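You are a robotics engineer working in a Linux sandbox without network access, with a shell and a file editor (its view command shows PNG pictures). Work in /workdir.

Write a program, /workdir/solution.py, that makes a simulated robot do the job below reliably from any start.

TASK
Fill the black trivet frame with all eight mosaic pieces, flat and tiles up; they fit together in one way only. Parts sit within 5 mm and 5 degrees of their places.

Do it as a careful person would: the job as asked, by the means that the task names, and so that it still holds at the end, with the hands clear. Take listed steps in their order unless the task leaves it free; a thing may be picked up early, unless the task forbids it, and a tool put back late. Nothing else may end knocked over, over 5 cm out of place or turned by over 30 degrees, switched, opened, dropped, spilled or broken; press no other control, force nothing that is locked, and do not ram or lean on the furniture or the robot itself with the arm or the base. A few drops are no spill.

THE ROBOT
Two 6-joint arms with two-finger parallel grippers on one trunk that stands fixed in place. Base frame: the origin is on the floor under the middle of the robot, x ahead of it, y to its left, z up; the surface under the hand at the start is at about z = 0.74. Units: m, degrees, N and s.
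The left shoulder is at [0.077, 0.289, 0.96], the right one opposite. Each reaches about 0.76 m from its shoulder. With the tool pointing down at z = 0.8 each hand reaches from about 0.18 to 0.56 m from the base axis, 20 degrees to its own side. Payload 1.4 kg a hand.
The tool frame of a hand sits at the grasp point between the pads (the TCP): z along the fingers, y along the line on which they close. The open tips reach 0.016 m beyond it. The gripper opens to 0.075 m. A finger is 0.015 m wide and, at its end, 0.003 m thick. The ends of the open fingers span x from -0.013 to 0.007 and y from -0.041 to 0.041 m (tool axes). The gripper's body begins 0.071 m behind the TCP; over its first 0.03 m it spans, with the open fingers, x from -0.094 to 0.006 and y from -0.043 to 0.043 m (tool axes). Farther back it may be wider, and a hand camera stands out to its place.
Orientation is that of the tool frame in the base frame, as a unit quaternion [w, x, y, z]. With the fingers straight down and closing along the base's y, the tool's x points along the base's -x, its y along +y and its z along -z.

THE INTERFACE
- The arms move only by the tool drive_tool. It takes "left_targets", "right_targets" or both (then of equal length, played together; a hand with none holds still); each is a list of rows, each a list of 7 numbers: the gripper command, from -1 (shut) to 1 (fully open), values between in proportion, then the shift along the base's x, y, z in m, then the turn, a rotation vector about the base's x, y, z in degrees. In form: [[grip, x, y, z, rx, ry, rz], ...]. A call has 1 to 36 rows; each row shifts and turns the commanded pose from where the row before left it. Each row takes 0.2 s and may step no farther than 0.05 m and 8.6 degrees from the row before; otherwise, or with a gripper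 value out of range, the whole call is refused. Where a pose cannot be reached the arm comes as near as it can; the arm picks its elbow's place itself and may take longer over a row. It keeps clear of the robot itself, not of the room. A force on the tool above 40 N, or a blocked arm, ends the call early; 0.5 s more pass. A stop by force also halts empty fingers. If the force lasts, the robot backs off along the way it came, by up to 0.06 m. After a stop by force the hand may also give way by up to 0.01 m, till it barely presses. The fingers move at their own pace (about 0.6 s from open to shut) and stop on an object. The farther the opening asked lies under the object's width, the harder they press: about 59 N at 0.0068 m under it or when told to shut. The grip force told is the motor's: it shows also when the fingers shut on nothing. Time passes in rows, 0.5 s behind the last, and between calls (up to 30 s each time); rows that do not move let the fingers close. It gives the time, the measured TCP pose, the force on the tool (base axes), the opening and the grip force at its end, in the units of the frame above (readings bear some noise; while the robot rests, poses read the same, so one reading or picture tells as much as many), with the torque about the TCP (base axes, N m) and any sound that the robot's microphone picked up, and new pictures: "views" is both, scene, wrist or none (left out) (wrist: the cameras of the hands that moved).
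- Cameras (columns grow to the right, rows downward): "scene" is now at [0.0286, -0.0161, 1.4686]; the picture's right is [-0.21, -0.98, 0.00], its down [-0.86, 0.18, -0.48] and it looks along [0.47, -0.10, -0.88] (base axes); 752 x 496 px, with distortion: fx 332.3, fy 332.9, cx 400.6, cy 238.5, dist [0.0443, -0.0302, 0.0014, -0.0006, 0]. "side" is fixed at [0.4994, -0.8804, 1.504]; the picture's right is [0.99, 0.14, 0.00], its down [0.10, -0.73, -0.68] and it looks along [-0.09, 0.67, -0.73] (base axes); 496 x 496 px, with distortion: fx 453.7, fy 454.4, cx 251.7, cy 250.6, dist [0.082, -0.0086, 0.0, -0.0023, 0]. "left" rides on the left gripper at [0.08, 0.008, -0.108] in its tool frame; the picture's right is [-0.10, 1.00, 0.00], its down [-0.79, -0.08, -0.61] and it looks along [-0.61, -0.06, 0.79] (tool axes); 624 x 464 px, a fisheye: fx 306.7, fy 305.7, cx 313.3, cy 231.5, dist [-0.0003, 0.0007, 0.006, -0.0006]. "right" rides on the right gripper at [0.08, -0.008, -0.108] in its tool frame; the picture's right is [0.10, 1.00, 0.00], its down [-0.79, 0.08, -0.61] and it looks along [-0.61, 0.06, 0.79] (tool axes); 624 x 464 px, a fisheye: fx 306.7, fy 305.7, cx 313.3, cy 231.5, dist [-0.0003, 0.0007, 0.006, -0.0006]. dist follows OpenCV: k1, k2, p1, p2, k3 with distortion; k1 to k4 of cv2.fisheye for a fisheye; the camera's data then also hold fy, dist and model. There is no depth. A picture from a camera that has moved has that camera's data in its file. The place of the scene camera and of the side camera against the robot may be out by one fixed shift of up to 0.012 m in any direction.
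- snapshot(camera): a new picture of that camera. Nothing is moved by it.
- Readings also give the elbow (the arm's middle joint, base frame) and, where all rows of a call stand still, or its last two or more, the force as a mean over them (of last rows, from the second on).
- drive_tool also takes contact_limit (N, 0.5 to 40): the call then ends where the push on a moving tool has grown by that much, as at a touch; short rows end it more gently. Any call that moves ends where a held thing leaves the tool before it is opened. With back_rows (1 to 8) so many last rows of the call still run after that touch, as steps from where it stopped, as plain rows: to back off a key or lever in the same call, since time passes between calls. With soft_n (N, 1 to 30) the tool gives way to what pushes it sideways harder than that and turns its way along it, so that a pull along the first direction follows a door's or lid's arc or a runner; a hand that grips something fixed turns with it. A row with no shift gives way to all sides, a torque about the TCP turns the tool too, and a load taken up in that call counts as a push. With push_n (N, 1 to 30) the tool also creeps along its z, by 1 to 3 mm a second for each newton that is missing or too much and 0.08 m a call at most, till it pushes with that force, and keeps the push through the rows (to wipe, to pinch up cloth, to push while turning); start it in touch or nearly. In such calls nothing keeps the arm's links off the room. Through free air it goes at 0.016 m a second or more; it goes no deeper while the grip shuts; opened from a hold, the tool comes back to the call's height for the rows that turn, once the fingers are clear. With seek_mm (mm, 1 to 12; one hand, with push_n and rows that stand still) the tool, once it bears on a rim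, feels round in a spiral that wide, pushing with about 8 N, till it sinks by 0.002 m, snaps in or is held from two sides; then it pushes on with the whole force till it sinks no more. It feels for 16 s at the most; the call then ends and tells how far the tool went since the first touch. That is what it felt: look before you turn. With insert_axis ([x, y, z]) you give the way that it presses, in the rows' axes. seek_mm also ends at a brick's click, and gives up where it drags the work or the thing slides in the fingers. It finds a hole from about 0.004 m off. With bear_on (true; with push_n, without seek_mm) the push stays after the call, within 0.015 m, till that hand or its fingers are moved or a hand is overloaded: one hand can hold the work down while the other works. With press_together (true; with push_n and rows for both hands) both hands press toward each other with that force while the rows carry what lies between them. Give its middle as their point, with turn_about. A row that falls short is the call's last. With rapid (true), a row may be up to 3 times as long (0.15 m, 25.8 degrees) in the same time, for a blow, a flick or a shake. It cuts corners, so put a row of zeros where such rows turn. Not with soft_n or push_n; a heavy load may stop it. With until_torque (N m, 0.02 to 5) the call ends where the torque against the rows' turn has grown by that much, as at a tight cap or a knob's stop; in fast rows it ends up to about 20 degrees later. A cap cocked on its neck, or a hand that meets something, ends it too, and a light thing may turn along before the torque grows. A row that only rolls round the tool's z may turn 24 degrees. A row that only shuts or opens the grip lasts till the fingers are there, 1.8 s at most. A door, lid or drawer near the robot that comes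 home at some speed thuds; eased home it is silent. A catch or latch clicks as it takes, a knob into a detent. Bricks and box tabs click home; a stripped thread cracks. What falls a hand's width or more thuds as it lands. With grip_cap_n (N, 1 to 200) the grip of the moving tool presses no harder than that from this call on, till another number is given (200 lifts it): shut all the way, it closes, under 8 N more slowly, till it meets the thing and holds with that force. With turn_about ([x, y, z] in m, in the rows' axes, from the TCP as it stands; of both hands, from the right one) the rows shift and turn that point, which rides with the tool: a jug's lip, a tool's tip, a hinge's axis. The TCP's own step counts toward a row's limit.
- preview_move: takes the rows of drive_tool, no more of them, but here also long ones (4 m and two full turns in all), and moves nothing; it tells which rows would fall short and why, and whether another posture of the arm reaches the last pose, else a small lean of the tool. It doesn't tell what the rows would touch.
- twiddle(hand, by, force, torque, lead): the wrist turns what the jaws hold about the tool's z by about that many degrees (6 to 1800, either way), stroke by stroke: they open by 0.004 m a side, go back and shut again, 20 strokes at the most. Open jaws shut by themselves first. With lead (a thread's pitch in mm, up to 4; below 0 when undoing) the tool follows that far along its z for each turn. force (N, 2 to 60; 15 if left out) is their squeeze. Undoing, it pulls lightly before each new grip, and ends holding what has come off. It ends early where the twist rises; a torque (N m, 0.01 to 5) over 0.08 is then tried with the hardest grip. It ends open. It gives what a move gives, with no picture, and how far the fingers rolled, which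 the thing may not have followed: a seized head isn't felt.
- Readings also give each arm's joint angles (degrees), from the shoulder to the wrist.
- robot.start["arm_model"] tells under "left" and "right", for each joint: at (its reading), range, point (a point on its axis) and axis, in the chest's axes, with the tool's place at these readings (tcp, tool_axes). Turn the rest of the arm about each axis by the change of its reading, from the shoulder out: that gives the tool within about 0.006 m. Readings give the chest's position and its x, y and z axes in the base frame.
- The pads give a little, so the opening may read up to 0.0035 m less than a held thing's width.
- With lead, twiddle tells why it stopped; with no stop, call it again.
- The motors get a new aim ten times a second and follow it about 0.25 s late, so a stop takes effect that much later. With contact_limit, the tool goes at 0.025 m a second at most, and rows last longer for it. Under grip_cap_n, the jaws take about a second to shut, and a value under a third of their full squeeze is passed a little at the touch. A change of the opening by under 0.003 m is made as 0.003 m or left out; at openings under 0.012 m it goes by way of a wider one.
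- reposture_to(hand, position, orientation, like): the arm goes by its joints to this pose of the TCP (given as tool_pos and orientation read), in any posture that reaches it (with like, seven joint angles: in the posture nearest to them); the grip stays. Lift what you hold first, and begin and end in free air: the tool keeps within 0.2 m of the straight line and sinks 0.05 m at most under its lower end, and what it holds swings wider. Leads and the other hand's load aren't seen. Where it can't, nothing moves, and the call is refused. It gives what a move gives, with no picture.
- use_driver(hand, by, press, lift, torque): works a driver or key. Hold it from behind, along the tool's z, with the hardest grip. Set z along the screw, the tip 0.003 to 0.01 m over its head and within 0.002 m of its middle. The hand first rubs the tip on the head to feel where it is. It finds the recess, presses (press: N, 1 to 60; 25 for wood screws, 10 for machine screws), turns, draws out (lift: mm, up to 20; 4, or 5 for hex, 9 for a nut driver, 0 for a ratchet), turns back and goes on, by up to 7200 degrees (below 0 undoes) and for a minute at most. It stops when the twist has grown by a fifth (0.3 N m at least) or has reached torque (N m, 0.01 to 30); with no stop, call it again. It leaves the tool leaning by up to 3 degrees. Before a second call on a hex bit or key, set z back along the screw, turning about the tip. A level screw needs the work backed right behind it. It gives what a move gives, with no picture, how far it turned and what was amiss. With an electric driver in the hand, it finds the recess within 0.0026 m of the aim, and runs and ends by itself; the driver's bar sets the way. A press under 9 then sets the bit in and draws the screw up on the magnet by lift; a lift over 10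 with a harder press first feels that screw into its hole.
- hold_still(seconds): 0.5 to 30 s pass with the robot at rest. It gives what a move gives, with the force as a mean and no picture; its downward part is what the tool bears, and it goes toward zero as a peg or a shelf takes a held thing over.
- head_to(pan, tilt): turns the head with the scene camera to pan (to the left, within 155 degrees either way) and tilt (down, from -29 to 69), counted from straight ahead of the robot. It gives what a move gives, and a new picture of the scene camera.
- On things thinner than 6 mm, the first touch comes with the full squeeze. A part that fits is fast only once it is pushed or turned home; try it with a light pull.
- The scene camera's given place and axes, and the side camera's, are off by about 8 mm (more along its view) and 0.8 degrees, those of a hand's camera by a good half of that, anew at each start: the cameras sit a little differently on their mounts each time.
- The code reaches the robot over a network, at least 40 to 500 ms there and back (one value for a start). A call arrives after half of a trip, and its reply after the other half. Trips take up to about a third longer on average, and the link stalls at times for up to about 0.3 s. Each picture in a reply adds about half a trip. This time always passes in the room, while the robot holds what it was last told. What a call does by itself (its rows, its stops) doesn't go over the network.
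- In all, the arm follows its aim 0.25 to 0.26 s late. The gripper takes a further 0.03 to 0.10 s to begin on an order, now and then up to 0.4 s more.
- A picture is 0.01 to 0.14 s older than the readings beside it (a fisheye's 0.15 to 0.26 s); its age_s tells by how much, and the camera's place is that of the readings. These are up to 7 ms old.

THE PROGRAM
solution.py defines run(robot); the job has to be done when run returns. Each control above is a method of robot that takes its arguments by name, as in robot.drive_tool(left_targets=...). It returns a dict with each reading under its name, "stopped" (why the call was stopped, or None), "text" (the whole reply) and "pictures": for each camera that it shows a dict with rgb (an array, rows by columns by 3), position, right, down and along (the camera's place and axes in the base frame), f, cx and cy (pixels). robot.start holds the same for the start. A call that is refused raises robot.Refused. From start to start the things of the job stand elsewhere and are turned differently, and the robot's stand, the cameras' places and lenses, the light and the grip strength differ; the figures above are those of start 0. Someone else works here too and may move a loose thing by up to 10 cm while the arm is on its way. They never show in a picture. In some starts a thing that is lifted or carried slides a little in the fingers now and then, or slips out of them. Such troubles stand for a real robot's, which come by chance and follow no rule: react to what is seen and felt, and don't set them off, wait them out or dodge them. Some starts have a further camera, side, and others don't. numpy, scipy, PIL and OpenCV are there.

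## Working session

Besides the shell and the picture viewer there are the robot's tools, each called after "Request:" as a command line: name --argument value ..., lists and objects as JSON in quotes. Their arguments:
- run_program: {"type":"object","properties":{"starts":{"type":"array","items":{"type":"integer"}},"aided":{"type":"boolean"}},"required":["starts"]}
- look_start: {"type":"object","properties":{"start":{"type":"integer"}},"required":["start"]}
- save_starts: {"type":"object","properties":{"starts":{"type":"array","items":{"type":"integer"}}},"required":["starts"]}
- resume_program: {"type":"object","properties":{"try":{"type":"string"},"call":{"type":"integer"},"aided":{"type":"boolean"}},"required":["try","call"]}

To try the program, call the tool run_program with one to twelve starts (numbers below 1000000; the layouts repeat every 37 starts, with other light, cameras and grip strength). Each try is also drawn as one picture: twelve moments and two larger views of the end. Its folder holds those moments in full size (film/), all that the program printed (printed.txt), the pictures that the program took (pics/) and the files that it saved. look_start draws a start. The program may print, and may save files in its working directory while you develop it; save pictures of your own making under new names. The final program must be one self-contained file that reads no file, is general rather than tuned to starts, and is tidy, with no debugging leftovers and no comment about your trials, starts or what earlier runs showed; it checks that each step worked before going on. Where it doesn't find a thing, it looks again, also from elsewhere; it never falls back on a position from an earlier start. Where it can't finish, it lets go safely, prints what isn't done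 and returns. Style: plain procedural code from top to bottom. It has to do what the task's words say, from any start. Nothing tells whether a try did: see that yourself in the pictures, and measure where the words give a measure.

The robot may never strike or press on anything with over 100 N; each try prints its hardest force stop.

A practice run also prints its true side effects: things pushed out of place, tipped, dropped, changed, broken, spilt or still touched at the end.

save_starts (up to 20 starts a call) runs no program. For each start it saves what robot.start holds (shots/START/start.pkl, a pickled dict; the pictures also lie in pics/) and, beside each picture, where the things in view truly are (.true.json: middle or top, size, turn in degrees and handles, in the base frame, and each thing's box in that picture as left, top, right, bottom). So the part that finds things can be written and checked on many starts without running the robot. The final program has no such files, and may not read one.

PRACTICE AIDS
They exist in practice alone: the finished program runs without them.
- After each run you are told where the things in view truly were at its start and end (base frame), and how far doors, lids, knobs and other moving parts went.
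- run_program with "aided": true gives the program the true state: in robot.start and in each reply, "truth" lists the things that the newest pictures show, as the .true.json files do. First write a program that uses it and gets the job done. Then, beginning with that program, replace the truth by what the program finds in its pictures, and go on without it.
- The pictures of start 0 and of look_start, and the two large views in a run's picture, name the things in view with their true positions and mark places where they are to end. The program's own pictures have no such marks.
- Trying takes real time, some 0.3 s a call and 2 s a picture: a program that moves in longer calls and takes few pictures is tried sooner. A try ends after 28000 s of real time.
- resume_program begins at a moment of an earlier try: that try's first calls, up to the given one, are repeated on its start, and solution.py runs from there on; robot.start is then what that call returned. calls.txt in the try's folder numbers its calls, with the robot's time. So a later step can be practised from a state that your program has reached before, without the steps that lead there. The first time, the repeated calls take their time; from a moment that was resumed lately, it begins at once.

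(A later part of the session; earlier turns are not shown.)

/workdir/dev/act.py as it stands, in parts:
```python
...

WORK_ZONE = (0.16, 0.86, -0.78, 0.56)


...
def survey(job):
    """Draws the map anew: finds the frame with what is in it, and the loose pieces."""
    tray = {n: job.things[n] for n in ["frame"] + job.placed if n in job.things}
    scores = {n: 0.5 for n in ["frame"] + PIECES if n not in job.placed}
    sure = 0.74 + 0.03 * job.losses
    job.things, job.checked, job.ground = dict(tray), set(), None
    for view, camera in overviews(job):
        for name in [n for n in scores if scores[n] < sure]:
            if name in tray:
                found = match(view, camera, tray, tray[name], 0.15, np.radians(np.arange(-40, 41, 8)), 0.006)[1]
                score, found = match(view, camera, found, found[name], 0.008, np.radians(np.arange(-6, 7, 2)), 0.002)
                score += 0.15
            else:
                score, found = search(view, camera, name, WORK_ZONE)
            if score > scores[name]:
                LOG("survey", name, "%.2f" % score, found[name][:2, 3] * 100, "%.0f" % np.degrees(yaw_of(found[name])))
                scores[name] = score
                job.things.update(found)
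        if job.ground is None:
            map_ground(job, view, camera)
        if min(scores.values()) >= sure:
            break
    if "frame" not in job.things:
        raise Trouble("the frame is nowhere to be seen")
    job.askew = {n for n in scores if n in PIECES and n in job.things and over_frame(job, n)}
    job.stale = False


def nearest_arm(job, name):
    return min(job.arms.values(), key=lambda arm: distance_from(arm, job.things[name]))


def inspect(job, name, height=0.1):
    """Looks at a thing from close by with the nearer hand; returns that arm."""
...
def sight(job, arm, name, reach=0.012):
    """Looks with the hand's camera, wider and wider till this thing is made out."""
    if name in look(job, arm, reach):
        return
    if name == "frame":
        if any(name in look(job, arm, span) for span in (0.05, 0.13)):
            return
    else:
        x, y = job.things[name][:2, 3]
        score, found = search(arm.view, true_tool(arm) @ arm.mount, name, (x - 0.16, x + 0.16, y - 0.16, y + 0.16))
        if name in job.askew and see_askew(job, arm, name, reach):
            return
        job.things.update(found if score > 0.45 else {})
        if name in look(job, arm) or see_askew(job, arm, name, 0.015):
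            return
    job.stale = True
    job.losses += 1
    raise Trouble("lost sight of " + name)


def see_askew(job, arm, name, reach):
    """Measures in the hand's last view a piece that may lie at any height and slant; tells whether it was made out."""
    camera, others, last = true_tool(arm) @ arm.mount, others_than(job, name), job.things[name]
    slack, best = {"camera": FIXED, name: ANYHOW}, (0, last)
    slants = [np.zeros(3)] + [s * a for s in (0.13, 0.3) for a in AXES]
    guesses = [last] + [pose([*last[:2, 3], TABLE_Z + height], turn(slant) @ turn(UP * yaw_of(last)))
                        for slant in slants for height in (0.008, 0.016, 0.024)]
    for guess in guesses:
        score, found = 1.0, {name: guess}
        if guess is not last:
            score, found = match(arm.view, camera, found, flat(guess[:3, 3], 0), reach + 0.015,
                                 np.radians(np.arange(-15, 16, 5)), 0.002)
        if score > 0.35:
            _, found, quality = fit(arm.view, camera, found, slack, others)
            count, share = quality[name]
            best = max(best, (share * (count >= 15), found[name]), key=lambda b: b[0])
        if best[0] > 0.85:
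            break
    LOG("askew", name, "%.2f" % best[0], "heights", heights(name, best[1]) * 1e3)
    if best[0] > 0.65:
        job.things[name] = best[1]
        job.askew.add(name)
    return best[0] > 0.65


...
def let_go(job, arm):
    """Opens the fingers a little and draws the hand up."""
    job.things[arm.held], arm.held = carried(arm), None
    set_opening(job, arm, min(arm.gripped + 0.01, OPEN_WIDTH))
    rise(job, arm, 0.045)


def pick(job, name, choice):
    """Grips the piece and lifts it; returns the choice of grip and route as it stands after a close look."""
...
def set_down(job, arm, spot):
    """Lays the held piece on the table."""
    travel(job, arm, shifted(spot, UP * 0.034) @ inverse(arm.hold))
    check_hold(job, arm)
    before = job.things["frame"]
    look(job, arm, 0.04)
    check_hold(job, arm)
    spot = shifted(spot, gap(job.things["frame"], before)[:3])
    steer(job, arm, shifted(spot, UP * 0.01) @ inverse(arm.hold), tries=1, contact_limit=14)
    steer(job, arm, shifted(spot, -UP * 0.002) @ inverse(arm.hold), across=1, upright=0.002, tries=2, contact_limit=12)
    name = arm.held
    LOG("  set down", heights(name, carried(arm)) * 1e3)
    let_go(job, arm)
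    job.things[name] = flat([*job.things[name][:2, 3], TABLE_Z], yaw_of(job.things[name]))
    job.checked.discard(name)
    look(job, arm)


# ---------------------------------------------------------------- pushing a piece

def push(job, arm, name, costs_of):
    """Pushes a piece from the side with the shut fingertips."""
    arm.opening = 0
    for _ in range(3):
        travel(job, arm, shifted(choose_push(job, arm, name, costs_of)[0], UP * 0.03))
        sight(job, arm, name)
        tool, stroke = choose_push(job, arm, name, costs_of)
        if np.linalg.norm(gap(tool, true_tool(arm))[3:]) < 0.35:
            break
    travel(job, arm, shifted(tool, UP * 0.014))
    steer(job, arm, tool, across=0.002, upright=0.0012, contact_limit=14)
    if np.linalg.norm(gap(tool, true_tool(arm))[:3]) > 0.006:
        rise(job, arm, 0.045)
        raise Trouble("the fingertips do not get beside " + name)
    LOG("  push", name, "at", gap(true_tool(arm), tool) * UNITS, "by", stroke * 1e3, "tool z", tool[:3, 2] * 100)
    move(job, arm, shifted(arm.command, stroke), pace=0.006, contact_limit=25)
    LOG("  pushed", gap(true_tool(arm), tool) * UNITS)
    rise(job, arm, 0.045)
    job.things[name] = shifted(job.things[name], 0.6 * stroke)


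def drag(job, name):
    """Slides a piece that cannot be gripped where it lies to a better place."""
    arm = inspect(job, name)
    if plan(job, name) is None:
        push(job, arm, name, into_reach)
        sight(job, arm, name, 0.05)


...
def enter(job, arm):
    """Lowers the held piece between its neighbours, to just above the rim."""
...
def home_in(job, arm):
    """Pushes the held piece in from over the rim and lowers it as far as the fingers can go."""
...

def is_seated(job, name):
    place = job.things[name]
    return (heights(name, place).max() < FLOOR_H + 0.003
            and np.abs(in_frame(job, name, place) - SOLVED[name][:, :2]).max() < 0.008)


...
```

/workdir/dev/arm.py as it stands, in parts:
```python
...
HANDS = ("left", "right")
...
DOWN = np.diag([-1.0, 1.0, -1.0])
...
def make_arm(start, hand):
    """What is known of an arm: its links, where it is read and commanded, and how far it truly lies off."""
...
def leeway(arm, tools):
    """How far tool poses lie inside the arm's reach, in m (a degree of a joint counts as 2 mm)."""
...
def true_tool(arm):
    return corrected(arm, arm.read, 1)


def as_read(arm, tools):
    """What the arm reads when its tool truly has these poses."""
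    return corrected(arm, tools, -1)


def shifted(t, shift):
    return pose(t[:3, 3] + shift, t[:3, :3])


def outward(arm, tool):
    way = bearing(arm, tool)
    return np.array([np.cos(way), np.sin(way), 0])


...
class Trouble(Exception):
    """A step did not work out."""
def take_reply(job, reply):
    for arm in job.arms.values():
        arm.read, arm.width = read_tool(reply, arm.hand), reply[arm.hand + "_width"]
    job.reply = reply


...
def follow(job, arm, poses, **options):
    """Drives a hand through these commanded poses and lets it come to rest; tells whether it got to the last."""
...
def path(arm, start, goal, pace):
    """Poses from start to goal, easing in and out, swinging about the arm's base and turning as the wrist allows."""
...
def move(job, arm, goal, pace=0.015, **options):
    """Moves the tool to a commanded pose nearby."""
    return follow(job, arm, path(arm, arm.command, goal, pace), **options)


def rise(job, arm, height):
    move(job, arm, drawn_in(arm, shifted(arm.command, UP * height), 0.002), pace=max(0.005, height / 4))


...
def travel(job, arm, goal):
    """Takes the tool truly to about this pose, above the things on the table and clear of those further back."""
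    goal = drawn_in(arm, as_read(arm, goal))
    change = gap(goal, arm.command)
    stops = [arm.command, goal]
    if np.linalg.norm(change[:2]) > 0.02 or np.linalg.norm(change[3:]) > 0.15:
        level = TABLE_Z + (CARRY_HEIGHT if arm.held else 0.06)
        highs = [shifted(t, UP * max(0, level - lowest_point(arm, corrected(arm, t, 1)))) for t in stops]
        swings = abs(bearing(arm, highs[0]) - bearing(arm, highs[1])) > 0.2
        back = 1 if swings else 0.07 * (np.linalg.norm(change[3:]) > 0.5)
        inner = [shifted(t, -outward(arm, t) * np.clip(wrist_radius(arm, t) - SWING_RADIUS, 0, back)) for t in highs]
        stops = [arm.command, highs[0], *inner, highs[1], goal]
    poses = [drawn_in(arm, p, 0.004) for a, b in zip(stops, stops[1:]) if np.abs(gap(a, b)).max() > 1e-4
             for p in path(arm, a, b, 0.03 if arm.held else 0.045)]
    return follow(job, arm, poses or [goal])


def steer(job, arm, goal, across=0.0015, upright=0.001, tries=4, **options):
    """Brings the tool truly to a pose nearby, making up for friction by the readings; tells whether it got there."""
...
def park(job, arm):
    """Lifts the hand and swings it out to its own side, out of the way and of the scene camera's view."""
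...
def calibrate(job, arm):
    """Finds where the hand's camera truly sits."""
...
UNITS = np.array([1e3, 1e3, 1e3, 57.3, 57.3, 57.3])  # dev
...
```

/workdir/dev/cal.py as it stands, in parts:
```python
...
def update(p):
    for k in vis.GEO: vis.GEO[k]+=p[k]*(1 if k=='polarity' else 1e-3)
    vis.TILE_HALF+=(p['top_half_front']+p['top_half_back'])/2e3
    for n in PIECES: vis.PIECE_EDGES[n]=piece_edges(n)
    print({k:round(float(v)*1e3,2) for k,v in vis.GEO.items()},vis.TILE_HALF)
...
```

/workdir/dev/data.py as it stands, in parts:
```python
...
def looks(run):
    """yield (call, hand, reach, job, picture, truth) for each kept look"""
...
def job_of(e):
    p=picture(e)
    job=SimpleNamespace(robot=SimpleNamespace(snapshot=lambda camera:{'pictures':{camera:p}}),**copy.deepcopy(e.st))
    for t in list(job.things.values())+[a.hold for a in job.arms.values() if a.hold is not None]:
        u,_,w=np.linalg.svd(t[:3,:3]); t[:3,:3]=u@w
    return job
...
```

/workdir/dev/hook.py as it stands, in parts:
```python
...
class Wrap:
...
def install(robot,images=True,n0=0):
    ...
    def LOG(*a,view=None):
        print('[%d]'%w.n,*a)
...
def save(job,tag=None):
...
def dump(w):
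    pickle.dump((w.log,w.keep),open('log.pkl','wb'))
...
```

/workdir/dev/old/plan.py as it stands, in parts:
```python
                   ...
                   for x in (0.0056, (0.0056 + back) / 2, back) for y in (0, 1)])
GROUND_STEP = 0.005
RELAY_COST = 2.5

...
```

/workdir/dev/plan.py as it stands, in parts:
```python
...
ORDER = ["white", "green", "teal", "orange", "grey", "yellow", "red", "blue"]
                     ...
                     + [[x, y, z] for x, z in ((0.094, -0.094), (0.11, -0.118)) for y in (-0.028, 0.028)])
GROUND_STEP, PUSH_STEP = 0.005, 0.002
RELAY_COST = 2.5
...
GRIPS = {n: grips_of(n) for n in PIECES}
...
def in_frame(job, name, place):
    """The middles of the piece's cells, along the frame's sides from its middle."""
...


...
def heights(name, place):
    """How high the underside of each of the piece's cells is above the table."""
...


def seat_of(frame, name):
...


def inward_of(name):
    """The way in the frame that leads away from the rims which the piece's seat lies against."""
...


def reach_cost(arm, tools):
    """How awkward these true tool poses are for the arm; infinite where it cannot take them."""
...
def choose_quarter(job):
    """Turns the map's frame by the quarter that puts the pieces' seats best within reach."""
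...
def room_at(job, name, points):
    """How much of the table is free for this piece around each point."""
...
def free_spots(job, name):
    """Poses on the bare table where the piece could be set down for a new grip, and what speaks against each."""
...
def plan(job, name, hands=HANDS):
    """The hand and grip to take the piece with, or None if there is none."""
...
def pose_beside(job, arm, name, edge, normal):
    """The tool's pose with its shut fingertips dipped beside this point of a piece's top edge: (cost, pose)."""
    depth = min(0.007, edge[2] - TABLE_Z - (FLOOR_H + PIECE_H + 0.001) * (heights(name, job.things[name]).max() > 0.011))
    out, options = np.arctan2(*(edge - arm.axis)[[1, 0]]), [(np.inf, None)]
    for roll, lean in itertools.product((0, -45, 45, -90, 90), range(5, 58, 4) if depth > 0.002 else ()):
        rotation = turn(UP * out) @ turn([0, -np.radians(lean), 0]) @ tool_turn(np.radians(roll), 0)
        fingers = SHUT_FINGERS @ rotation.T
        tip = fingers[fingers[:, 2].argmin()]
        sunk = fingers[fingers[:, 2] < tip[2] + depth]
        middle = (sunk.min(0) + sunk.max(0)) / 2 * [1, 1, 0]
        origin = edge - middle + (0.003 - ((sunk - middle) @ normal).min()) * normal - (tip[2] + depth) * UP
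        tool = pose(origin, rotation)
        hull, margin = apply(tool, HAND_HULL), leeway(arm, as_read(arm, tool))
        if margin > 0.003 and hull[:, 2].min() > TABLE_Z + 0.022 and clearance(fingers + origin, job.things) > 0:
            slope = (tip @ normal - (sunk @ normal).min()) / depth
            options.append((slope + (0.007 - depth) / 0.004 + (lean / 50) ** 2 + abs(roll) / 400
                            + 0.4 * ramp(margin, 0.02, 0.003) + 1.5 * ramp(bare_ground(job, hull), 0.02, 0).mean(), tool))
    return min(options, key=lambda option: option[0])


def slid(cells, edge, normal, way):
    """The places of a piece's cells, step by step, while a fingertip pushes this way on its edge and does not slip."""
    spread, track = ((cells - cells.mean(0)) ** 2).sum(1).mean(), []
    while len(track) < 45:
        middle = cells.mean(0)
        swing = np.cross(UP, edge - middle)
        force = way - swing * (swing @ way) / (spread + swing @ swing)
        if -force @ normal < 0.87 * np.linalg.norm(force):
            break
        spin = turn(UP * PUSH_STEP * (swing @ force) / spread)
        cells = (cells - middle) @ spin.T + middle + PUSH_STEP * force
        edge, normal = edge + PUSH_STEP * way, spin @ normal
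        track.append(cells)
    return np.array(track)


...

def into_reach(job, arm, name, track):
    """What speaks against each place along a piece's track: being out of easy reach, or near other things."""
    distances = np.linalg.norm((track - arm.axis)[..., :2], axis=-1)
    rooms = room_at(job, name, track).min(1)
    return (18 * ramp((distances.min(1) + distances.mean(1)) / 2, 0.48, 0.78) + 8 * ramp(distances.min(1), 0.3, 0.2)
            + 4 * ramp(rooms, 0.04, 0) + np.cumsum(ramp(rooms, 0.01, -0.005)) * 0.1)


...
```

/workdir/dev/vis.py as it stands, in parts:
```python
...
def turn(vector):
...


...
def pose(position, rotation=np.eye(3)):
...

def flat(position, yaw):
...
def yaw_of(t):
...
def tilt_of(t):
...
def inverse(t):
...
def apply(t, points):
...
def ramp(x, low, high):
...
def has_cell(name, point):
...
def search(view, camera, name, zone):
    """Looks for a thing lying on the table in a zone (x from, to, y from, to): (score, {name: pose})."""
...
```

```bash
cd /workdir/dev; cp vis.py arm.py plan.py act.py old/; cat data.py; python - <<'E'
import re
s=open('arm.py').read()
s=s.replace('''    return follow(job, arm, poses or [goal])
''','''    return follow(job, arm, (poses or [goal]) + (poses or [goal])[-1:] * min(len(poses) // 2, 5))
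''')
open('arm.py','w').write(s)
E
sed -n 1,200p /workdir/runs/013_start11/out.txt 2>/dev/null | tail -40; ls /workdir/runs
```

```text
import pickle,glob,os,json,copy,cv2,numpy as np
from types import SimpleNamespace
def looks(run):
    """yield (call, hand, reach, job, picture, truth) for each kept look"""
    run=glob.glob('/workdir/runs/%s*'%run)[0]
    log,keep=pickle.load(open(run+'/log.pkl','rb'))
    fs=[f for f in sorted(glob.glob(run+'/pics/*.png'),key=lambda f:int(os.path.basename(f).split('_')[0])) if f.endswith(('left.png','right.png')) and not os.path.basename(f).startswith('000')]
    js=[json.load(open(f[:-3]+'json')) for f in fs]; k=0; out=[]
    for n,hand,reach,st,pic in keep:
        while not(fs[k].endswith(hand+'.png') and np.allclose(js[k]['position'],pic['position'],atol=2e-4)): k+=1
        out.append(SimpleNamespace(n=n,hand=hand,reach=reach,st=st,pic=pic,file=fs[k])); k+=1
    return out
def picture(e): return {**e.pic,'rgb':cv2.imread(e.file)[...,::-1].copy()}
def job_of(e):
    p=picture(e)
    job=SimpleNamespace(robot=SimpleNamespace(snapshot=lambda camera:{'pictures':{camera:p}}),**copy.deepcopy(e.st))
    for t in list(job.things.values())+[a.hold for a in job.arms.values() if a.hold is not None]:
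        u,_,w=np.linalg.svd(t[:3,:3]); t[:3,:3]=u@w
    return job
def truths(run):
    run=glob.glob('/workdir/runs/%s*'%run)[0]
    log,keep=pickle.load(open(run+'/log.pkl','rb')); n0=keep[0][0]-1-[i for i,l in enumerate(log) if l[0]=='snapshot' and np.allclose(list(l[2]['pictures'].values())[0]['position'],keep[0][4]['position'])][-1]
    return {i+1+n0:l[2].get('truth') for i,l in enumerate(log)}
SIZE={'frame':(173,173),'yellow':(51,51),'white':(51,77),'blue':(77,51),'teal':(77,77),'grey':(51,77),'green':(77,77),'orange':(77,77),'red':(77,77)}
def identify(truth,est):
    """name -> truth entry, for estimated poses"""
    out={}
    for n,T in est.items():
        c=[(np.linalg.norm(np.array(t['centre'][:2])-T[:2,3])+.03*abs((np.radians(t['yaw'])-np.arctan2(T[1,0],T[0,0])+np.pi)%(2*np.pi)-np.pi)*(n!='frame'),i) for i,t in enumerate(truth or []) if 'size' in t and t['name'] in('mosaic piece','trivet frame') and tuple(int(round(s*1000)) for s in t['size'][:2])==SIZE[n]]
        if c and min(c)[0]<.04: out[n]=truth[min(c)[1]]
    return out
def errors(truth,est,eye):
    """errors (radial, tangential, z in mm, yaw, est tilt, true tilt) after aligning the map on the things that are not held"""
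    tr=identify(truth,est); wrap=lambda a:(a+np.pi)%(2*np.pi)-np.pi
    ns=list(tr)
    if not ns: return {}
    P=np.array([est[n][:3,3]+est[n][:3,2]*(.0075 if n=='frame' else .008) for n in ns]); Q=np.array([tr[n]['centre'] for n in ns],float)
    Q[:,2]=[.7475 if n=='frame' else (tr[n]['centre'][2]+np.mean(tr[n]['foot_top_z'])*(tr[n]['tilt']==0))/(1+(tr[n]['tilt']==0)) for n in ns]
    dy=np.array([wrap((np.radians(tr[n]['yaw'])-np.arctan2(est[n][1,0],est[n][0,0]))*(4 if n=='frame' else 1))/(4 if n=='frame' else 1) for n in ns])
    return ns,P,Q,dy,tr
def rel_errors(truth,est,eye,target,refs):
    r=errors(truth,est,eye)
    if not r or target not in r[0]: return None
    ns,P,Q,dy,tr=r; m=np.array([n!=target for n in ns]); ref=np.array([n in refs and n!=target for n in ns])
    if not ref.any(): return None
    p,q=P[m,:2]-P[m,:2].mean(0),Q[m,:2]-Q[m,:2].mean(0); L=.06**2
    a=((p[:,0]*q[:,1]-p[:,1]*q[:,0]).sum()+L*dy[m].sum())/((p*p).sum()+L*m.sum())
    R=np.array([[np.cos(a),-np.sin(a)],[np.sin(a),np.cos(a)]]); E=P[:,:2]@R.T-Q[:,:2]; i=ns.index(target)
    e=E[i]-E[ref].mean(0); o=P[i,:2]-eye[:2]; o/=np.linalg.norm(o)
    return np.array([e@o*1e3,(o[0]*e[1]-o[1]*e[0])*1e3,(P[i,2]-Q[i,2])*1e3,np.degrees(a-dy[i]),np.degrees(np.arccos(min(1,est[target][2,2]))),tr[target]['tilt']])
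[149] held orange 38/0.78 [-0.3  0.3  0.6 -0.4  0.2  0.1]
[149] look frame 62/1.00 white 16/1.00 green 52/0.75 teal 30/0.77 blue 34/0.95
[149]   home 3 rim 26.5 off 0.5 depth 0.0 levels [8.4 8.5 8.1 8.3 8. ]
[152] look frame 71/0.96 white 39/0.92 green 55/0.77 teal 47/0.87 blue 48/0.95 orange 58/0.97
[152] askew orange 0.97 heights [7.9 8.1 7.8 7.9 7.8]
[152]   seated? orange True [-0.5 -1.9 -0.1  0.4 -0.1  0. ]
--- saved at call 152 clock 261.5 placed 4
[152] plan grey right 38 lean 22 cost 4.2 direct
[154] look frame 80/0.94 white 48/0.95 green 60/0.76 teal 60/0.81 orange 60/0.94 grey 60/0.94
[154] plan grey right 38 lean 22 cost 4.1 direct
[156] look frame 62/0.91 white 48/0.92 green 60/0.81 teal 58/0.84 orange 60/0.91 grey 60/0.89
[156]   pick miss [ -1.7   2.8 -27.7  -0.2   0.5  -0.3]
[159]   at grasp [ 0.4  0.5  0.2 -0.2 -0.3 -0.1]
[162] held grey 54/0.94 [ 0.2 -0.3 -0.1  0.3 -0.6  0.1]
[162] look frame 53/0.89 white 48/0.87 green 60/0.80 teal 57/0.82 orange 60/0.85
[164] held grey 54/0.96 [ 0.2  0.1 -0.3 -0.2  0.2  0. ]
[164] look frame 66/0.95 white 33/0.99 green 29/0.82 teal 13/1.00 orange 34/0.99
[164]   enter 0 free -4.1 of 1.0 off [ 0.6  5.1 38.7  0.2  0.   0.1] levels [38.6 38.7 38.7 38.6 38.7]
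[169] held grey 54/0.91 [ 0.2  0.2 -0.4 -0.4 -0.2 -0.2]
[169] look frame 68/0.95 white 29/0.99 green 34/0.81 teal 17/0.94 orange 39/0.97
[169]   enter 1 free 0.7 of 0.9 off [-1.8 -0.1 29.3  0.6 -0.3  0.8] levels [28.9 29.2 29.5 29.1 29.7]
[171] held grey 54/0.94 [ 0.  -0.1  0.1  0.3  0.2  0.2]
[171] look frame 69/0.97 white 27/0.97 green 40/0.86 teal 29/0.97 orange 50/0.95
[171]   enter 2 free 0.6 of 0.9 off [-0.1 -0.4 19.6  0.2  0.2  0.4] levels [19.6 19.7 19.8 19.5 19.7]
[171]   home 0 rim -4.1 off 6.9 depth 3.8 levels [19.6 19.7 19.8 19.5 19.7]
[175] held grey 54/0.95 [ 0.   0.   0.  -0.1  0.  -0. ]
[175] look frame 70/0.97 white 28/0.99 green 35/0.91 teal 26/1.00 orange 47/0.93
[175]   home 1 rim 1.9 off 0.9 depth 2.9 levels [18.8 18.9 18.9 18.6 18.7]
[177] held grey 54/0.96 [ 0.  0. -0. -0.  0. -0.]
[177] look frame 70/0.96 white 27/0.93 green 35/0.90 teal 27/0.88 orange 50/0.93
[177]   home 2 rim 2.0 off 0.8 depth 0.7 levels [16.7 16.7 16.8 16.4 16.5]
[180] look frame 82/0.86 white 37/1.00 green 56/0.89 teal 58/0.88 orange 60/1.00 grey 60/0.88
[180] askew grey 0.87 heights [8.5 8.5 8.5 8.5 8.5]
[180]   seated? grey True [ 1.  -4.3  0.5 -0.  -0.  -0.5]
--- saved at call 180 clock 301.7 placed 5
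[180] plan yellow right 43 lean 14 cost 3.1 direct
[182] look frame 28/0.80 white 0/0.00 green 0/0.00 teal 0/0.00 orange 10/0.84 grey 0/0.00
[182] askew yellow 0.51 heights [2.2 2.7 6.5]
[183] look frame 28/0.81 white 0/0.00 green 0/0.00 teal 0/0.00 orange 10/0.85 grey 0/0.00
[183] askew yellow 0.54 heights [4.6 4.5 4.5]
003_start11
004_start0
005_start0
006_start9
007_start9
008_start9
009_start9
010_start9
011_start9
012_start9
013_start0
013_start11
013_start13
014_start28
014_start32
015_start28
016_start28
016_start32
016_start33
016_start36
017_start28
017_start36
018_start28
018_start36
019_start28
020_start28
021_start36
022_start36
```

```bash
cd /workdir/dev; python - <<'E'
s=open('plan.py').read()
a=s.index('def slid('); b=s.index('def into_reach(')
s=s[:a]+'''def slid(name, place, tips, ways):
    """For fingertips that start at these points and move these ways: the places of the piece's cells, step by step."""
    plane = np.array([1, 1j, 0])
    tips, ways, cells = tips @ plane, ways @ plane, (CELLS[name] - CELLS[name].mean(0)) @ plane
    middle = np.full(len(tips), apply(place, CELLS[name].mean(0)) @ plane)
    spin, spread, track = np.full(len(tips), np.exp(1j * yaw_of(place))), np.mean(np.abs(cells) ** 2), []
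    for _ in range(PUSH_STEPS):
        tips = tips + PUSH_STEP * ways
        local = ((tips - middle) / spin)[:, None] - cells
        apart = local - local.real.clip(-PIECE_HALF, PIECE_HALF) - 1j * local.imag.clip(-PIECE_HALF, PIECE_HALF)
        apart = apart[np.arange(len(tips)), np.abs(apart).argmin(1)] * spin + 1e-9
        inward, swing = -apart / np.abs(apart), 1j * (tips - middle)
        force = ways - swing * (swing.conj() * ways).real / (spread + np.abs(swing) ** 2)
        force = inward * np.exp(1j * np.angle(force / inward).clip(-FRICTION_ANGLE, FRICTION_ANGLE))
        twist = (swing.conj() * force).real / spread
        amount = np.maximum(TIP_RADIUS - np.abs(apart), 0) / np.maximum(((force + swing * twist) / inward).real, 0.3)
        middle, spin = middle + amount * force, spin * np.exp(1j * amount * twist)
        track.append(middle[:, None] + spin[:, None] * cells)
    track = np.stack(track, 1)
    return np.stack([track.real, track.imag, np.full(track.shape, TABLE_Z)], -1)


def choose_push(job, arm, name, costs_of):
    """The tool's pose beside the piece and its stroke from there that leave the piece best off by costs_of."""
    place, slants = job.things[name], np.radians(np.arange(-50, 51, 10))
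    best = (costs_of(job, arm, name, apply(place, CELLS[name])[None])[0] + 0.5, None, None)
    for cell, side in itertools.product(CELLS[name], AXES):
        if has_cell(name, cell + PITCH * side):
            continue
        edge, normal = apply(place, cell + PIECE_HALF * side + PIECE_H * UP), turn(UP * yaw_of(place)) @ side
        awkward, tool = pose_beside(job, arm, name, edge, normal)
        if tool is None:
            continue
        ways = turn(UP * slants[:, None]) @ -normal
        starts = [edge + (TIP_RADIUS + STAND_OFF) * normal + aside * np.cross(UP, normal) for aside in (-0.004, 0, 0.004)]
        tracks = np.array([slid(name, place, np.tile(start, (len(ways), 1)), ways) for start in starts])
        strokes = ways[:, None] * PUSH_STEP * np.arange(1, PUSH_STEPS + 1)[:, None]
        tools = np.array([shifted(tool, stroke) for stroke in strokes.reshape(-1, 3)])
        costs = costs_of(job, arm, name, tracks).mean(0) + 0.3 * (awkward + slants[:, None] ** 2)
        costs = np.where(leeway(arm, as_read(arm, tools)) > 0.003, costs.ravel(), np.inf)
        if costs.min() < best[0]:
            best = (costs.min(), tool, strokes.reshape(-1, 3)[costs.argmin()])
    if best[1] is None:
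        raise Trouble("the fingertips cannot get at " + name)
    return best[1:]


def into_reach(job, arm, name, track):
    """What speaks against each place along a piece's track: being out of easy reach, or near other things."""
    distances = np.linalg.norm((track - arm.axis)[..., :2], axis=-1)
    rooms = room_at(job, name, track).min(-1)
    return (18 * ramp((distances.min(-1) + distances.mean(-1)) / 2, 0.48, 0.78) + 8 * ramp(distances.min(-1), 0.3, 0.2)
            + 4 * ramp(rooms, 0.04, 0) + np.cumsum(ramp(rooms, 0.01, -0.005), -1) * 0.1)


def onto_seat(job, arm, name, track):
    """What speaks against each place along a piece's track: being off its seat, which is sought a little downhill."""
    frame, slope = job.things["frame"], job.things[name][:3, 2] * [1, 1, 0]
    aim = apply(frame, SOLVED[name] + 0.001 * inward_of(name)) + 0.002 * slope / (np.linalg.norm(slope) + 0.03)
    return np.sqrt(((track - aim)[..., :2] ** 2).sum(-1).mean(-1)) / 0.0007
'''
s=s.replace('GROUND_STEP, PUSH_STEP = 0.005, 0.002','GROUND_STEP = 0.005\nPUSH_STEP, PUSH_STEPS, TIP_RADIUS, STAND_OFF, FRICTION_ANGLE = 0.002, 45, 0.004, 0.003, 0.45')
s=s.replace('(0.003 - ((sunk - middle) @ normal).min())','(STAND_OFF - ((sunk - middle) @ normal).min())')
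open('plan.py','w').write(s)

s=open('act.py').read()
s=s.replace('''    sure = 0.74 + 0.03 * job.losses
''','''    sure = {n: (0.66 if n == "frame" else 0.74) + 0.03 * job.losses for n in scores}
''').replace('if scores[n] < sure]','if scores[n] < sure[n]]').replace('if min(scores.values()) >= sure:','if all(scores[n] >= sure[n] for n in scores):')
s=s.replace('''        x, y = job.things[name][:2, 3]
        score, found = search(arm.view, true_tool(arm) @ arm.mount, name, (x - 0.16, x + 0.16, y - 0.16, y + 0.16))
        if name in job.askew and see_askew(job, arm, name, reach):
            return
        job.things.update(found if score > 0.45 else {})
''','''        if name in job.askew and see_askew(job, arm, name, reach):
            return
        x, y = job.things[name][:2, 3]
        score, found = search(arm.view, true_tool(arm) @ arm.mount, name, (x - 0.16, x + 0.16, y - 0.16, y + 0.16))
        job.things.update(found if score > 0.45 else {})
''')
s=s.replace('''        if best[0] > 0.85:
            break
''','''        if best[0] > (0.7 if heights(name, best[1]).max() < SEATED_H else 0.85):
            break
''')
s=s.replace('WORK_ZONE = (0.16, 0.86, -0.78, 0.56)','WORK_ZONE = (0.16, 0.86, -0.78, 0.56)\nSEATED_H = FLOOR_H + 0.0037')
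s=s.replace('''    spot = shifted(spot, gap(job.things["frame"], before)[:3])
''','''    spot = shifted(spot, gap(job.things["frame"], before)[:3])
    if room_at(job, arm.held, apply(spot, CELLS[arm.held])).min() < 0.015:
        raise Trouble("the spot for " + arm.held + " is taken")
''')
s=s.replace('''# ---------------------------------------------------------------- pushing a piece
''','''def put_aside(job, arm):
    """Lays the held piece on the handiest free spot."""
    spots, against = free_spots(job, arm.held)
    costs = reach_cost(arm, spots @ inverse(arm.hold)) + against
    if not np.isfinite(costs).any():
        raise Trouble("no free spot for " + arm.held)
    set_down(job, arm, spots[costs.argmin()])


# ---------------------------------------------------------------- pushing a piece
''')
a=s.index('def push('); b=s.index('def drag(')
s=s[:a]+'''def push(job, arm, name, costs_of):
    """Pushes a piece from the side with the shut fingertips."""
    arm.opening = 0
    tool, stroke = choose_push(job, arm, name, costs_of)
    for _ in range(3):
        travel(job, arm, shifted(tool, UP * 0.055))
        sight(job, arm, name)
        tool, stroke = choose_push(job, arm, name, costs_of)
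        if np.linalg.norm(gap(tool, true_tool(arm))[3:]) < 0.35:
            break
    before = job.things[name]
    travel(job, arm, shifted(tool, UP * 0.022))
    sight(job, arm, name)
    tool = shifted(tool, gap(job.things[name], before)[:3])
    steer(job, arm, shifted(tool, UP * 0.012), tries=1)
    steer(job, arm, tool, across=0.002, upright=0.0012, contact_limit=14)
    if np.linalg.norm(gap(tool, true_tool(arm))[:3]) > 0.006:
        rise(job, arm, 0.045)
        raise Trouble("the fingertips do not get beside " + name)
    LOG("  push", name, "at", gap(true_tool(arm), tool) * UNITS, "by", stroke * 1e3, "tool z", tool[:3, 2] * 100)
    move(job, arm, shifted(arm.command, stroke), pace=0.006, contact_limit=25)
    LOG("  pushed", gap(true_tool(arm), tool) * UNITS)
    rise(job, arm, 0.045)
    job.things[name] = shifted(job.things[name], 0.6 * stroke)


'''+s[b:]
a=s.index('def is_seated(')
s=s[:a]+'''def off_seat(job, name):
    return np.abs(in_frame(job, name, job.things[name]) - SOLVED[name][:, :2]).max()


def review(job, arm, names):
    """Checks in the hand's last view which of these pieces lie flat in their seats; returns those made out."""
    seen = [n for n in names if see_askew(job, arm, n, 0.005)]
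    for name in seen:
        place = job.things[name]
        job.placed = [n for n in job.placed if n != name]
        LOG("  seated?", name, gap(place, seat_of(job.things["frame"], name)) * UNITS)
        if heights(name, place).max() < SEATED_H and off_seat(job, name) < 0.01:
            job.things[name] = flat([*place[:2, 3], TABLE_Z + FLOOR_H], yaw_of(place))
            job.askew.discard(name)
            job.placed.append(name)
    return seen


def seat(job, arm):
    """Puts the held piece in its place and checks that it lies there."""
    name = arm.held
    enter(job, arm)
    home_in(job, arm)
    let_go(job, arm)
    job.things[name] = flat([*job.things[name][:2, 3], TABLE_Z + FLOOR_H], yaw_of(job.things[name]))
    job.askew.add(name)
    sight(job, arm, "frame")
    review(job, arm, [name])


def review_all(job):
    """Looks over all that is in the frame; tells whether each piece was made out."""
    left = [n for n in ORDER if n in job.placed or n in job.askew]
    for height in (0.1, 0.07, 0.13):
        if left:
            seen = review(job, inspect(job, "frame", height), left)
            left = [n for n in left if n not in seen]
    return not left


def nudge(job, name):
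    """Pushes a piece that lies on the rim or on a neighbour toward its seat, so that it drops in."""
    review_all(job)
    if name not in job.placed:
        arm = nearest_arm(job, "frame")
        push(job, arm, name, onto_seat)
        sight(job, arm, "frame")
        review(job, arm, [name])


# ---------------------------------------------------------------- the job

def begin(robot):
    job = SimpleNamespace(robot=robot, arms={h: make_arm(robot.start, h) for h in HANDS}, things={}, placed=[],
                          checked=set(), askew=set(), stale=True, turned=False, losses=0, done=False,
                          nudges=dict.fromkeys(PIECES, 0),
                          shunned={(n, h): np.zeros(len(GRIPS[n][0])) for n in PIECES for h in HANDS})
    take_reply(job, robot.start)
    for arm in job.arms.values():
        calibrate(job, arm)
    return job


def bring(job, name):
    """Takes a piece one step nearer to its seat."""
    if name not in job.things:
        job.stale = True
        job.losses += 1
        raise Trouble(name + " is nowhere to be seen")
    if name in job.askew and off_seat(job, name) < 0.015 and job.nudges[name] < 3:
        job.nudges[name] += 1
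        nudge(job, name)
        return
    job.nudges[name] = 0
    choice = plan(job, name)
    if choice is None:
        drag(job, name)
        return
    choice = pick(job, name, choice)
    if choice.spot is None:
        seat(job, choice.arm)
    else:
        set_down(job, choice.arm, choice.spot)


def step(job):
    """Does the next thing that the job needs."""
    holding = [arm for arm in job.arms.values() if arm.held]
    left = [n for n in ORDER if n not in job.placed]
    if holding:
        put_aside(job, holding[0])
    elif job.stale:
        survey(job)
    elif not job.turned:
        inspect(job, "frame")
        choose_quarter(job)
        job.turned = True
    elif left:
        bring(job, left[0])
    else:
        job.done = review_all(job) and len(job.placed) == len(PIECES)
'''
open('act.py','w').write(s)
E
cat > /workdir/dev/shim.py <<'E'
import sys; sys.path.insert(0,'/workdir/dev')
import hook, traceback
from act import *
def run(robot):
    sys.stdout=open("out.txt","w",buffering=1); robot=hook.install(robot)
    job=begin(robot); troubles=0
    try:
        for _ in range(36):
            if job.done or troubles>4: break
            try: step(job)
            except Trouble as t: print('TROUBLE',t); troubles+=1
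            hook.save(job)
        for a in job.arms.values():
            if not a.held: park(job,a)
        print('PLACED',len(job.placed),job.done,'calls',robot.n)
    except Exception: traceback.print_exc(file=sys.stdout)
    hook.dump(robot)
E
cp shim.py ../solution.py
cat > t14.py <<'E'
from act import *
from data import *
import sys,pickle,time
np.set_printoptions(precision=2,suppress=True,linewidth=200)
for run,name in (('016_start28','orange'),('016_start32','grey'),('016_start33','green'),('016_start36','orange')):
  es=[e for e in looks(run) if name in e.st['things']]
  for e in es[1:8:3]:
    job=job_of(e); arm=job.arms[e.hand]
    job.ground=np.ones((200,300),np.float32)
    place=job.things[name]; out=outward(arm,pose(place[:3,3],DOWN))
    t=time.time()
    try:
        tool,stroke=choose_push(job,arm,name,into_reach)
        print(run,e.n,np.linalg.norm((apply(place,CELLS[name])-arm.axis)[:,:2],axis=1)*100,'stroke',stroke*1e3,'out',stroke@out*1e3,'lean',180-tilt_of(tool),'%.1fs'%(time.time()-t))
    except Trouble as t: print(run,e.n,t,arm.error*UNITS)
E
python t14.py
```

```text
016_start28 21 [71.68 69.61 75.32 73.26 76.91] stroke [-35.62 -22.26   0.  ] out -26.632332131209782 lean 49.0 0.4s
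016_start28 33 [68.94 66.65 72.46 70.19 73.74] stroke [-0.2 90.   0. ] out -29.560341237804536 lean 56.999999999999986 0.4s
016_start28 45 [68.9  66.51 72.31 69.93 73.39] stroke [-8.35 89.61  0.  ] out -37.19715175497271 lean 52.999999999999986 0.5s
016_start32 9 [68.54 68.52 68.59 71.14 71.19] stroke [-88.03  18.71   0.  ] out -89.97787214500218 lean 49.0 0.4s
016_start33 11 [68.95 70.41 68.65 66.94 64.98] stroke [-85.16  11.97   0.  ] out -85.93168521808599 lean 49.0 0.6s
```

Request:
run_program --starts '[28,36,11,33]' --aided true

```text
start 28: the program ran to its end; ended at 1009 s after 463 calls; force stops 0; side effects: none; picture: runs/023_start28/film.png
truly, at the start (base frame, m): trivet frame middle [0.417, -0.308, 0.747], turned -82.0 degrees; mosaic piece middle [0.57, -0.411, 0.748], turned -90.0 degrees; mosaic piece middle [0.686, 0.049, 0.748], turned -121.0 degrees; mosaic piece middle [0.475, -0.646, 0.748], turned 178.0 degrees; mosaic piece middle [0.381, -0.116, 0.748], turned 145.0 degrees; mosaic piece middle [0.572, -0.283, 0.748], turned -17.0 degrees; mosaic piece middle [0.464, 0.165, 0.748], turned 140.0 degrees; mosaic piece middle [0.752, -0.545, 0.748], turned -147.0 degrees; mosaic piece middle [0.519, -0.071, 0.748], turned -15.0 degrees
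truly, at the end (base frame, m): trivet frame middle [0.417, -0.308, 0.747], turned -82.0 degrees; mosaic piece middle [0.44, -0.28, 0.756], turned 7.0 degrees; mosaic piece middle [0.368, -0.328, 0.756], turned 8.0 degrees; mosaic piece middle [0.373, -0.263, 0.756], turned 8.0 degrees; mosaic piece middle [0.434, -0.346, 0.756], turned 7.0 degrees; mosaic piece middle [0.474, -0.34, 0.756], turned 7.0 degrees; mosaic piece middle [0.384, -0.352, 0.756], turned 7.0 degrees; mosaic piece middle [0.404, -0.298, 0.756], turned 7.0 degrees; mosaic piece middle [0.451, -0.265, 0.756], turned 8.0 degrees
truly, parts that move: gift carton right top flap turns from 90 (shut) to 0 (open) degrees: -0 at the start, -0 to -0 on the way, -0 at the end; gift carton back top flap turns from 90 (shut) to 0 (open) degrees: 0 at the start, 0 to 0 on the way, 0 at the end; gift carton left top flap turns from 90 (shut) to 0 (open) degrees: 0 at the start, 0 to 0 on the way, 0 at the end; gift carton front top flap turns from 90 (shut) to 0 (open) degrees: 0 at the start, 0 to 0 on the way, 0 at the end; gift carton left wall turns from 90 (shut) to 0 (open) degrees: 2 at the start, 2 to 2 on the way, 2 at the end

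start 36: the program ran to its end; ended at 860 s after 465 calls; force stops 1, the hardest at 40 N; side effects: none; picture: runs/023_start36/film.png
truly, at the start (base frame, m): trivet frame middle [0.542, -0.248, 0.747], turned 78.0 degrees; mosaic piece middle [0.456, -0.506, 0.748], turned -159.0 degrees; mosaic piece middle [0.595, 0.0, 0.748], turned 21.0 degrees; mosaic piece middle [0.437, -0.665, 0.748], turned -97.0 degrees; mosaic piece middle [0.373, -0.313, 0.748], turned 159.0 degrees; mosaic piece middle [0.557, -0.452, 0.748], turned -39.0 degrees; mosaic piece middle [0.556, 0.117, 0.748], turned 27.0 degrees; mosaic piece middle [0.668, -0.62, 0.748], turned -96.0 degrees; mosaic piece middle [0.434, 0.035, 0.748], turned 54.0 degrees
truly, at the end (base frame, m): trivet frame middle [0.542, -0.248, 0.747], turned 78.0 degrees; mosaic piece middle [0.509, -0.268, 0.756], turned 168.0 degrees; mosaic piece middle [0.596, -0.247, 0.756], turned 168.0 degrees; mosaic piece middle [0.574, -0.308, 0.759], turned 167.0 degrees; mosaic piece middle [0.538, -0.208, 0.756], turned 168.0 degrees; mosaic piece middle [0.498, -0.199, 0.756], turned 168.0 degrees; mosaic piece middle [0.588, -0.219, 0.756], turned 169.0 degrees; mosaic piece middle [0.55, -0.264, 0.756], turned 168.0 degrees; mosaic piece middle [0.495, -0.277, 0.756], turned 168.0 degrees
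truly, parts that move: gift carton right top flap turns from 90 (shut) to 0 (open) degrees: -0 at the start, -0 to -0 on the way, -0 at the end; gift carton back top flap turns from 90 (shut) to 0 (open) degrees: 0 at the start, 0 to 0 on the way, 0 at the end; gift carton left top flap turns from 90 (shut) to 0 (open) degrees: 0 at the start, 0 to 0 on the way, 0 at the end; gift carton front top flap turns from 90 (shut) to 0 (open) degrees: 0 at the start, 0 to 0 on the way, 0 at the end

start 11: the program ran to its end; ended at 633 s after 348 calls; force stops 0; side effects: none; picture: runs/023_start11/film.png
truly, at the start (base frame, m): trivet frame middle [0.51, -0.229, 0.747], turned -177.0 degrees; mosaic piece middle [0.457, -0.445, 0.748], turned 167.0 degrees; mosaic piece middle [0.626, 0.126, 0.748], turned 87.0 degrees; mosaic piece middle [0.369, -0.312, 0.748], turned 78.0 degrees; mosaic piece middle [0.521, 0.023, 0.748], turned -39.0 degrees; mosaic piece middle [0.576, -0.424, 0.748], turned -150.0 degrees; mosaic piece middle [0.464, 0.15, 0.748], turned 136.0 degrees; mosaic piece middle [0.519, -0.611, 0.748], turned -9.0 degrees; mosaic piece middle [0.335, -0.179, 0.748], turned -39.0 degrees; leaflet middle [0.771, -0.24, 0.873], turned 90.0 degrees
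truly, at the end (base frame, m): trivet frame middle [0.51, -0.229, 0.747], turned -177.0 degrees; mosaic piece middle [0.487, -0.255, 0.756], turned -177.0 degrees; mosaic piece middle [0.562, -0.212, 0.756], turned -177.0 degrees; mosaic piece middle [0.552, -0.278, 0.756], turned -177.0 degrees; mosaic piece middle [0.496, -0.189, 0.756], turned -177.0 degrees; mosaic piece middle [0.457, -0.192, 0.756], turned -178.0 degrees; mosaic piece middle [0.547, -0.187, 0.756], turned -177.0 degrees; mosaic piece middle [0.524, -0.239, 0.756], turned -176.0 degrees; mosaic piece middle [0.474, -0.268, 0.756], turned -178.0 degrees

start 33: the program ran to its end; ended at 662 s after 344 calls; force stops 0; side effects: none; picture: runs/023_start33/film.png
truly, at the start (base frame, m): trivet frame middle [0.596, -0.083, 0.747], turned 173.0 degrees; mosaic piece middle [0.424, -0.184, 0.748], turned 167.0 degrees; mosaic piece middle [0.56, 0.231, 0.748], turned 131.0 degrees; mosaic piece middle [0.472, -0.442, 0.748], turned 108.0 degrees; mosaic piece middle [0.439, 0.081, 0.748], turned -170.0 degrees; mosaic piece middle [0.602, -0.416, 0.748], turned 40.0 degrees; mosaic piece middle [0.741, 0.225, 0.748], turned -48.0 degrees; mosaic piece middle [0.557, -0.266, 0.748], turned 85.0 degrees; mosaic piece middle [0.411, -0.085, 0.748], turned -63.0 degrees
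truly, at the end (base frame, m): trivet frame middle [0.596, -0.083, 0.747], turned 173.0 degrees; mosaic piece middle [0.566, -0.104, 0.756], turned 174.0 degrees; mosaic piece middle [0.65, -0.075, 0.756], turned 173.0 degrees; mosaic piece middle [0.629, -0.138, 0.756], turned 173.0 degrees; mosaic piece middle [0.589, -0.042, 0.756], turned 173.0 degrees; mosaic piece middle [0.549, -0.037, 0.756], turned 172.0 degrees; mosaic piece middle [0.641, -0.048, 0.756], turned 173.0 degrees; mosaic piece middle [0.609, -0.096, 0.756], turned 174.0 degrees; mosaic piece middle [0.551, -0.115, 0.756], turned 173.0 degrees
truly, parts that move: gift carton back top flap turns from 90 (shut) to 0 (open) degrees: 0 at the start, 0 to 0 on the way, 0 at the end; gift carton back wall turns from 90 (shut) to 0 (open) degrees: 178 at the start, 178 to 178 on the way, 178 at the end; gift carton right top flap turns from 90 (shut) to 0 (open) degrees: -0 at the start, -0 to -0 on the way, -0 at the end; gift carton right wall turns from 90 (shut) to 0 (open) degrees: 2 at the start, 2 to 2 on the way, 2 at the end; gift carton left top flap turns from 90 (shut) to 0 (open) degrees: 0 at the start, 0 to 0 on the way, 0 at the end
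```

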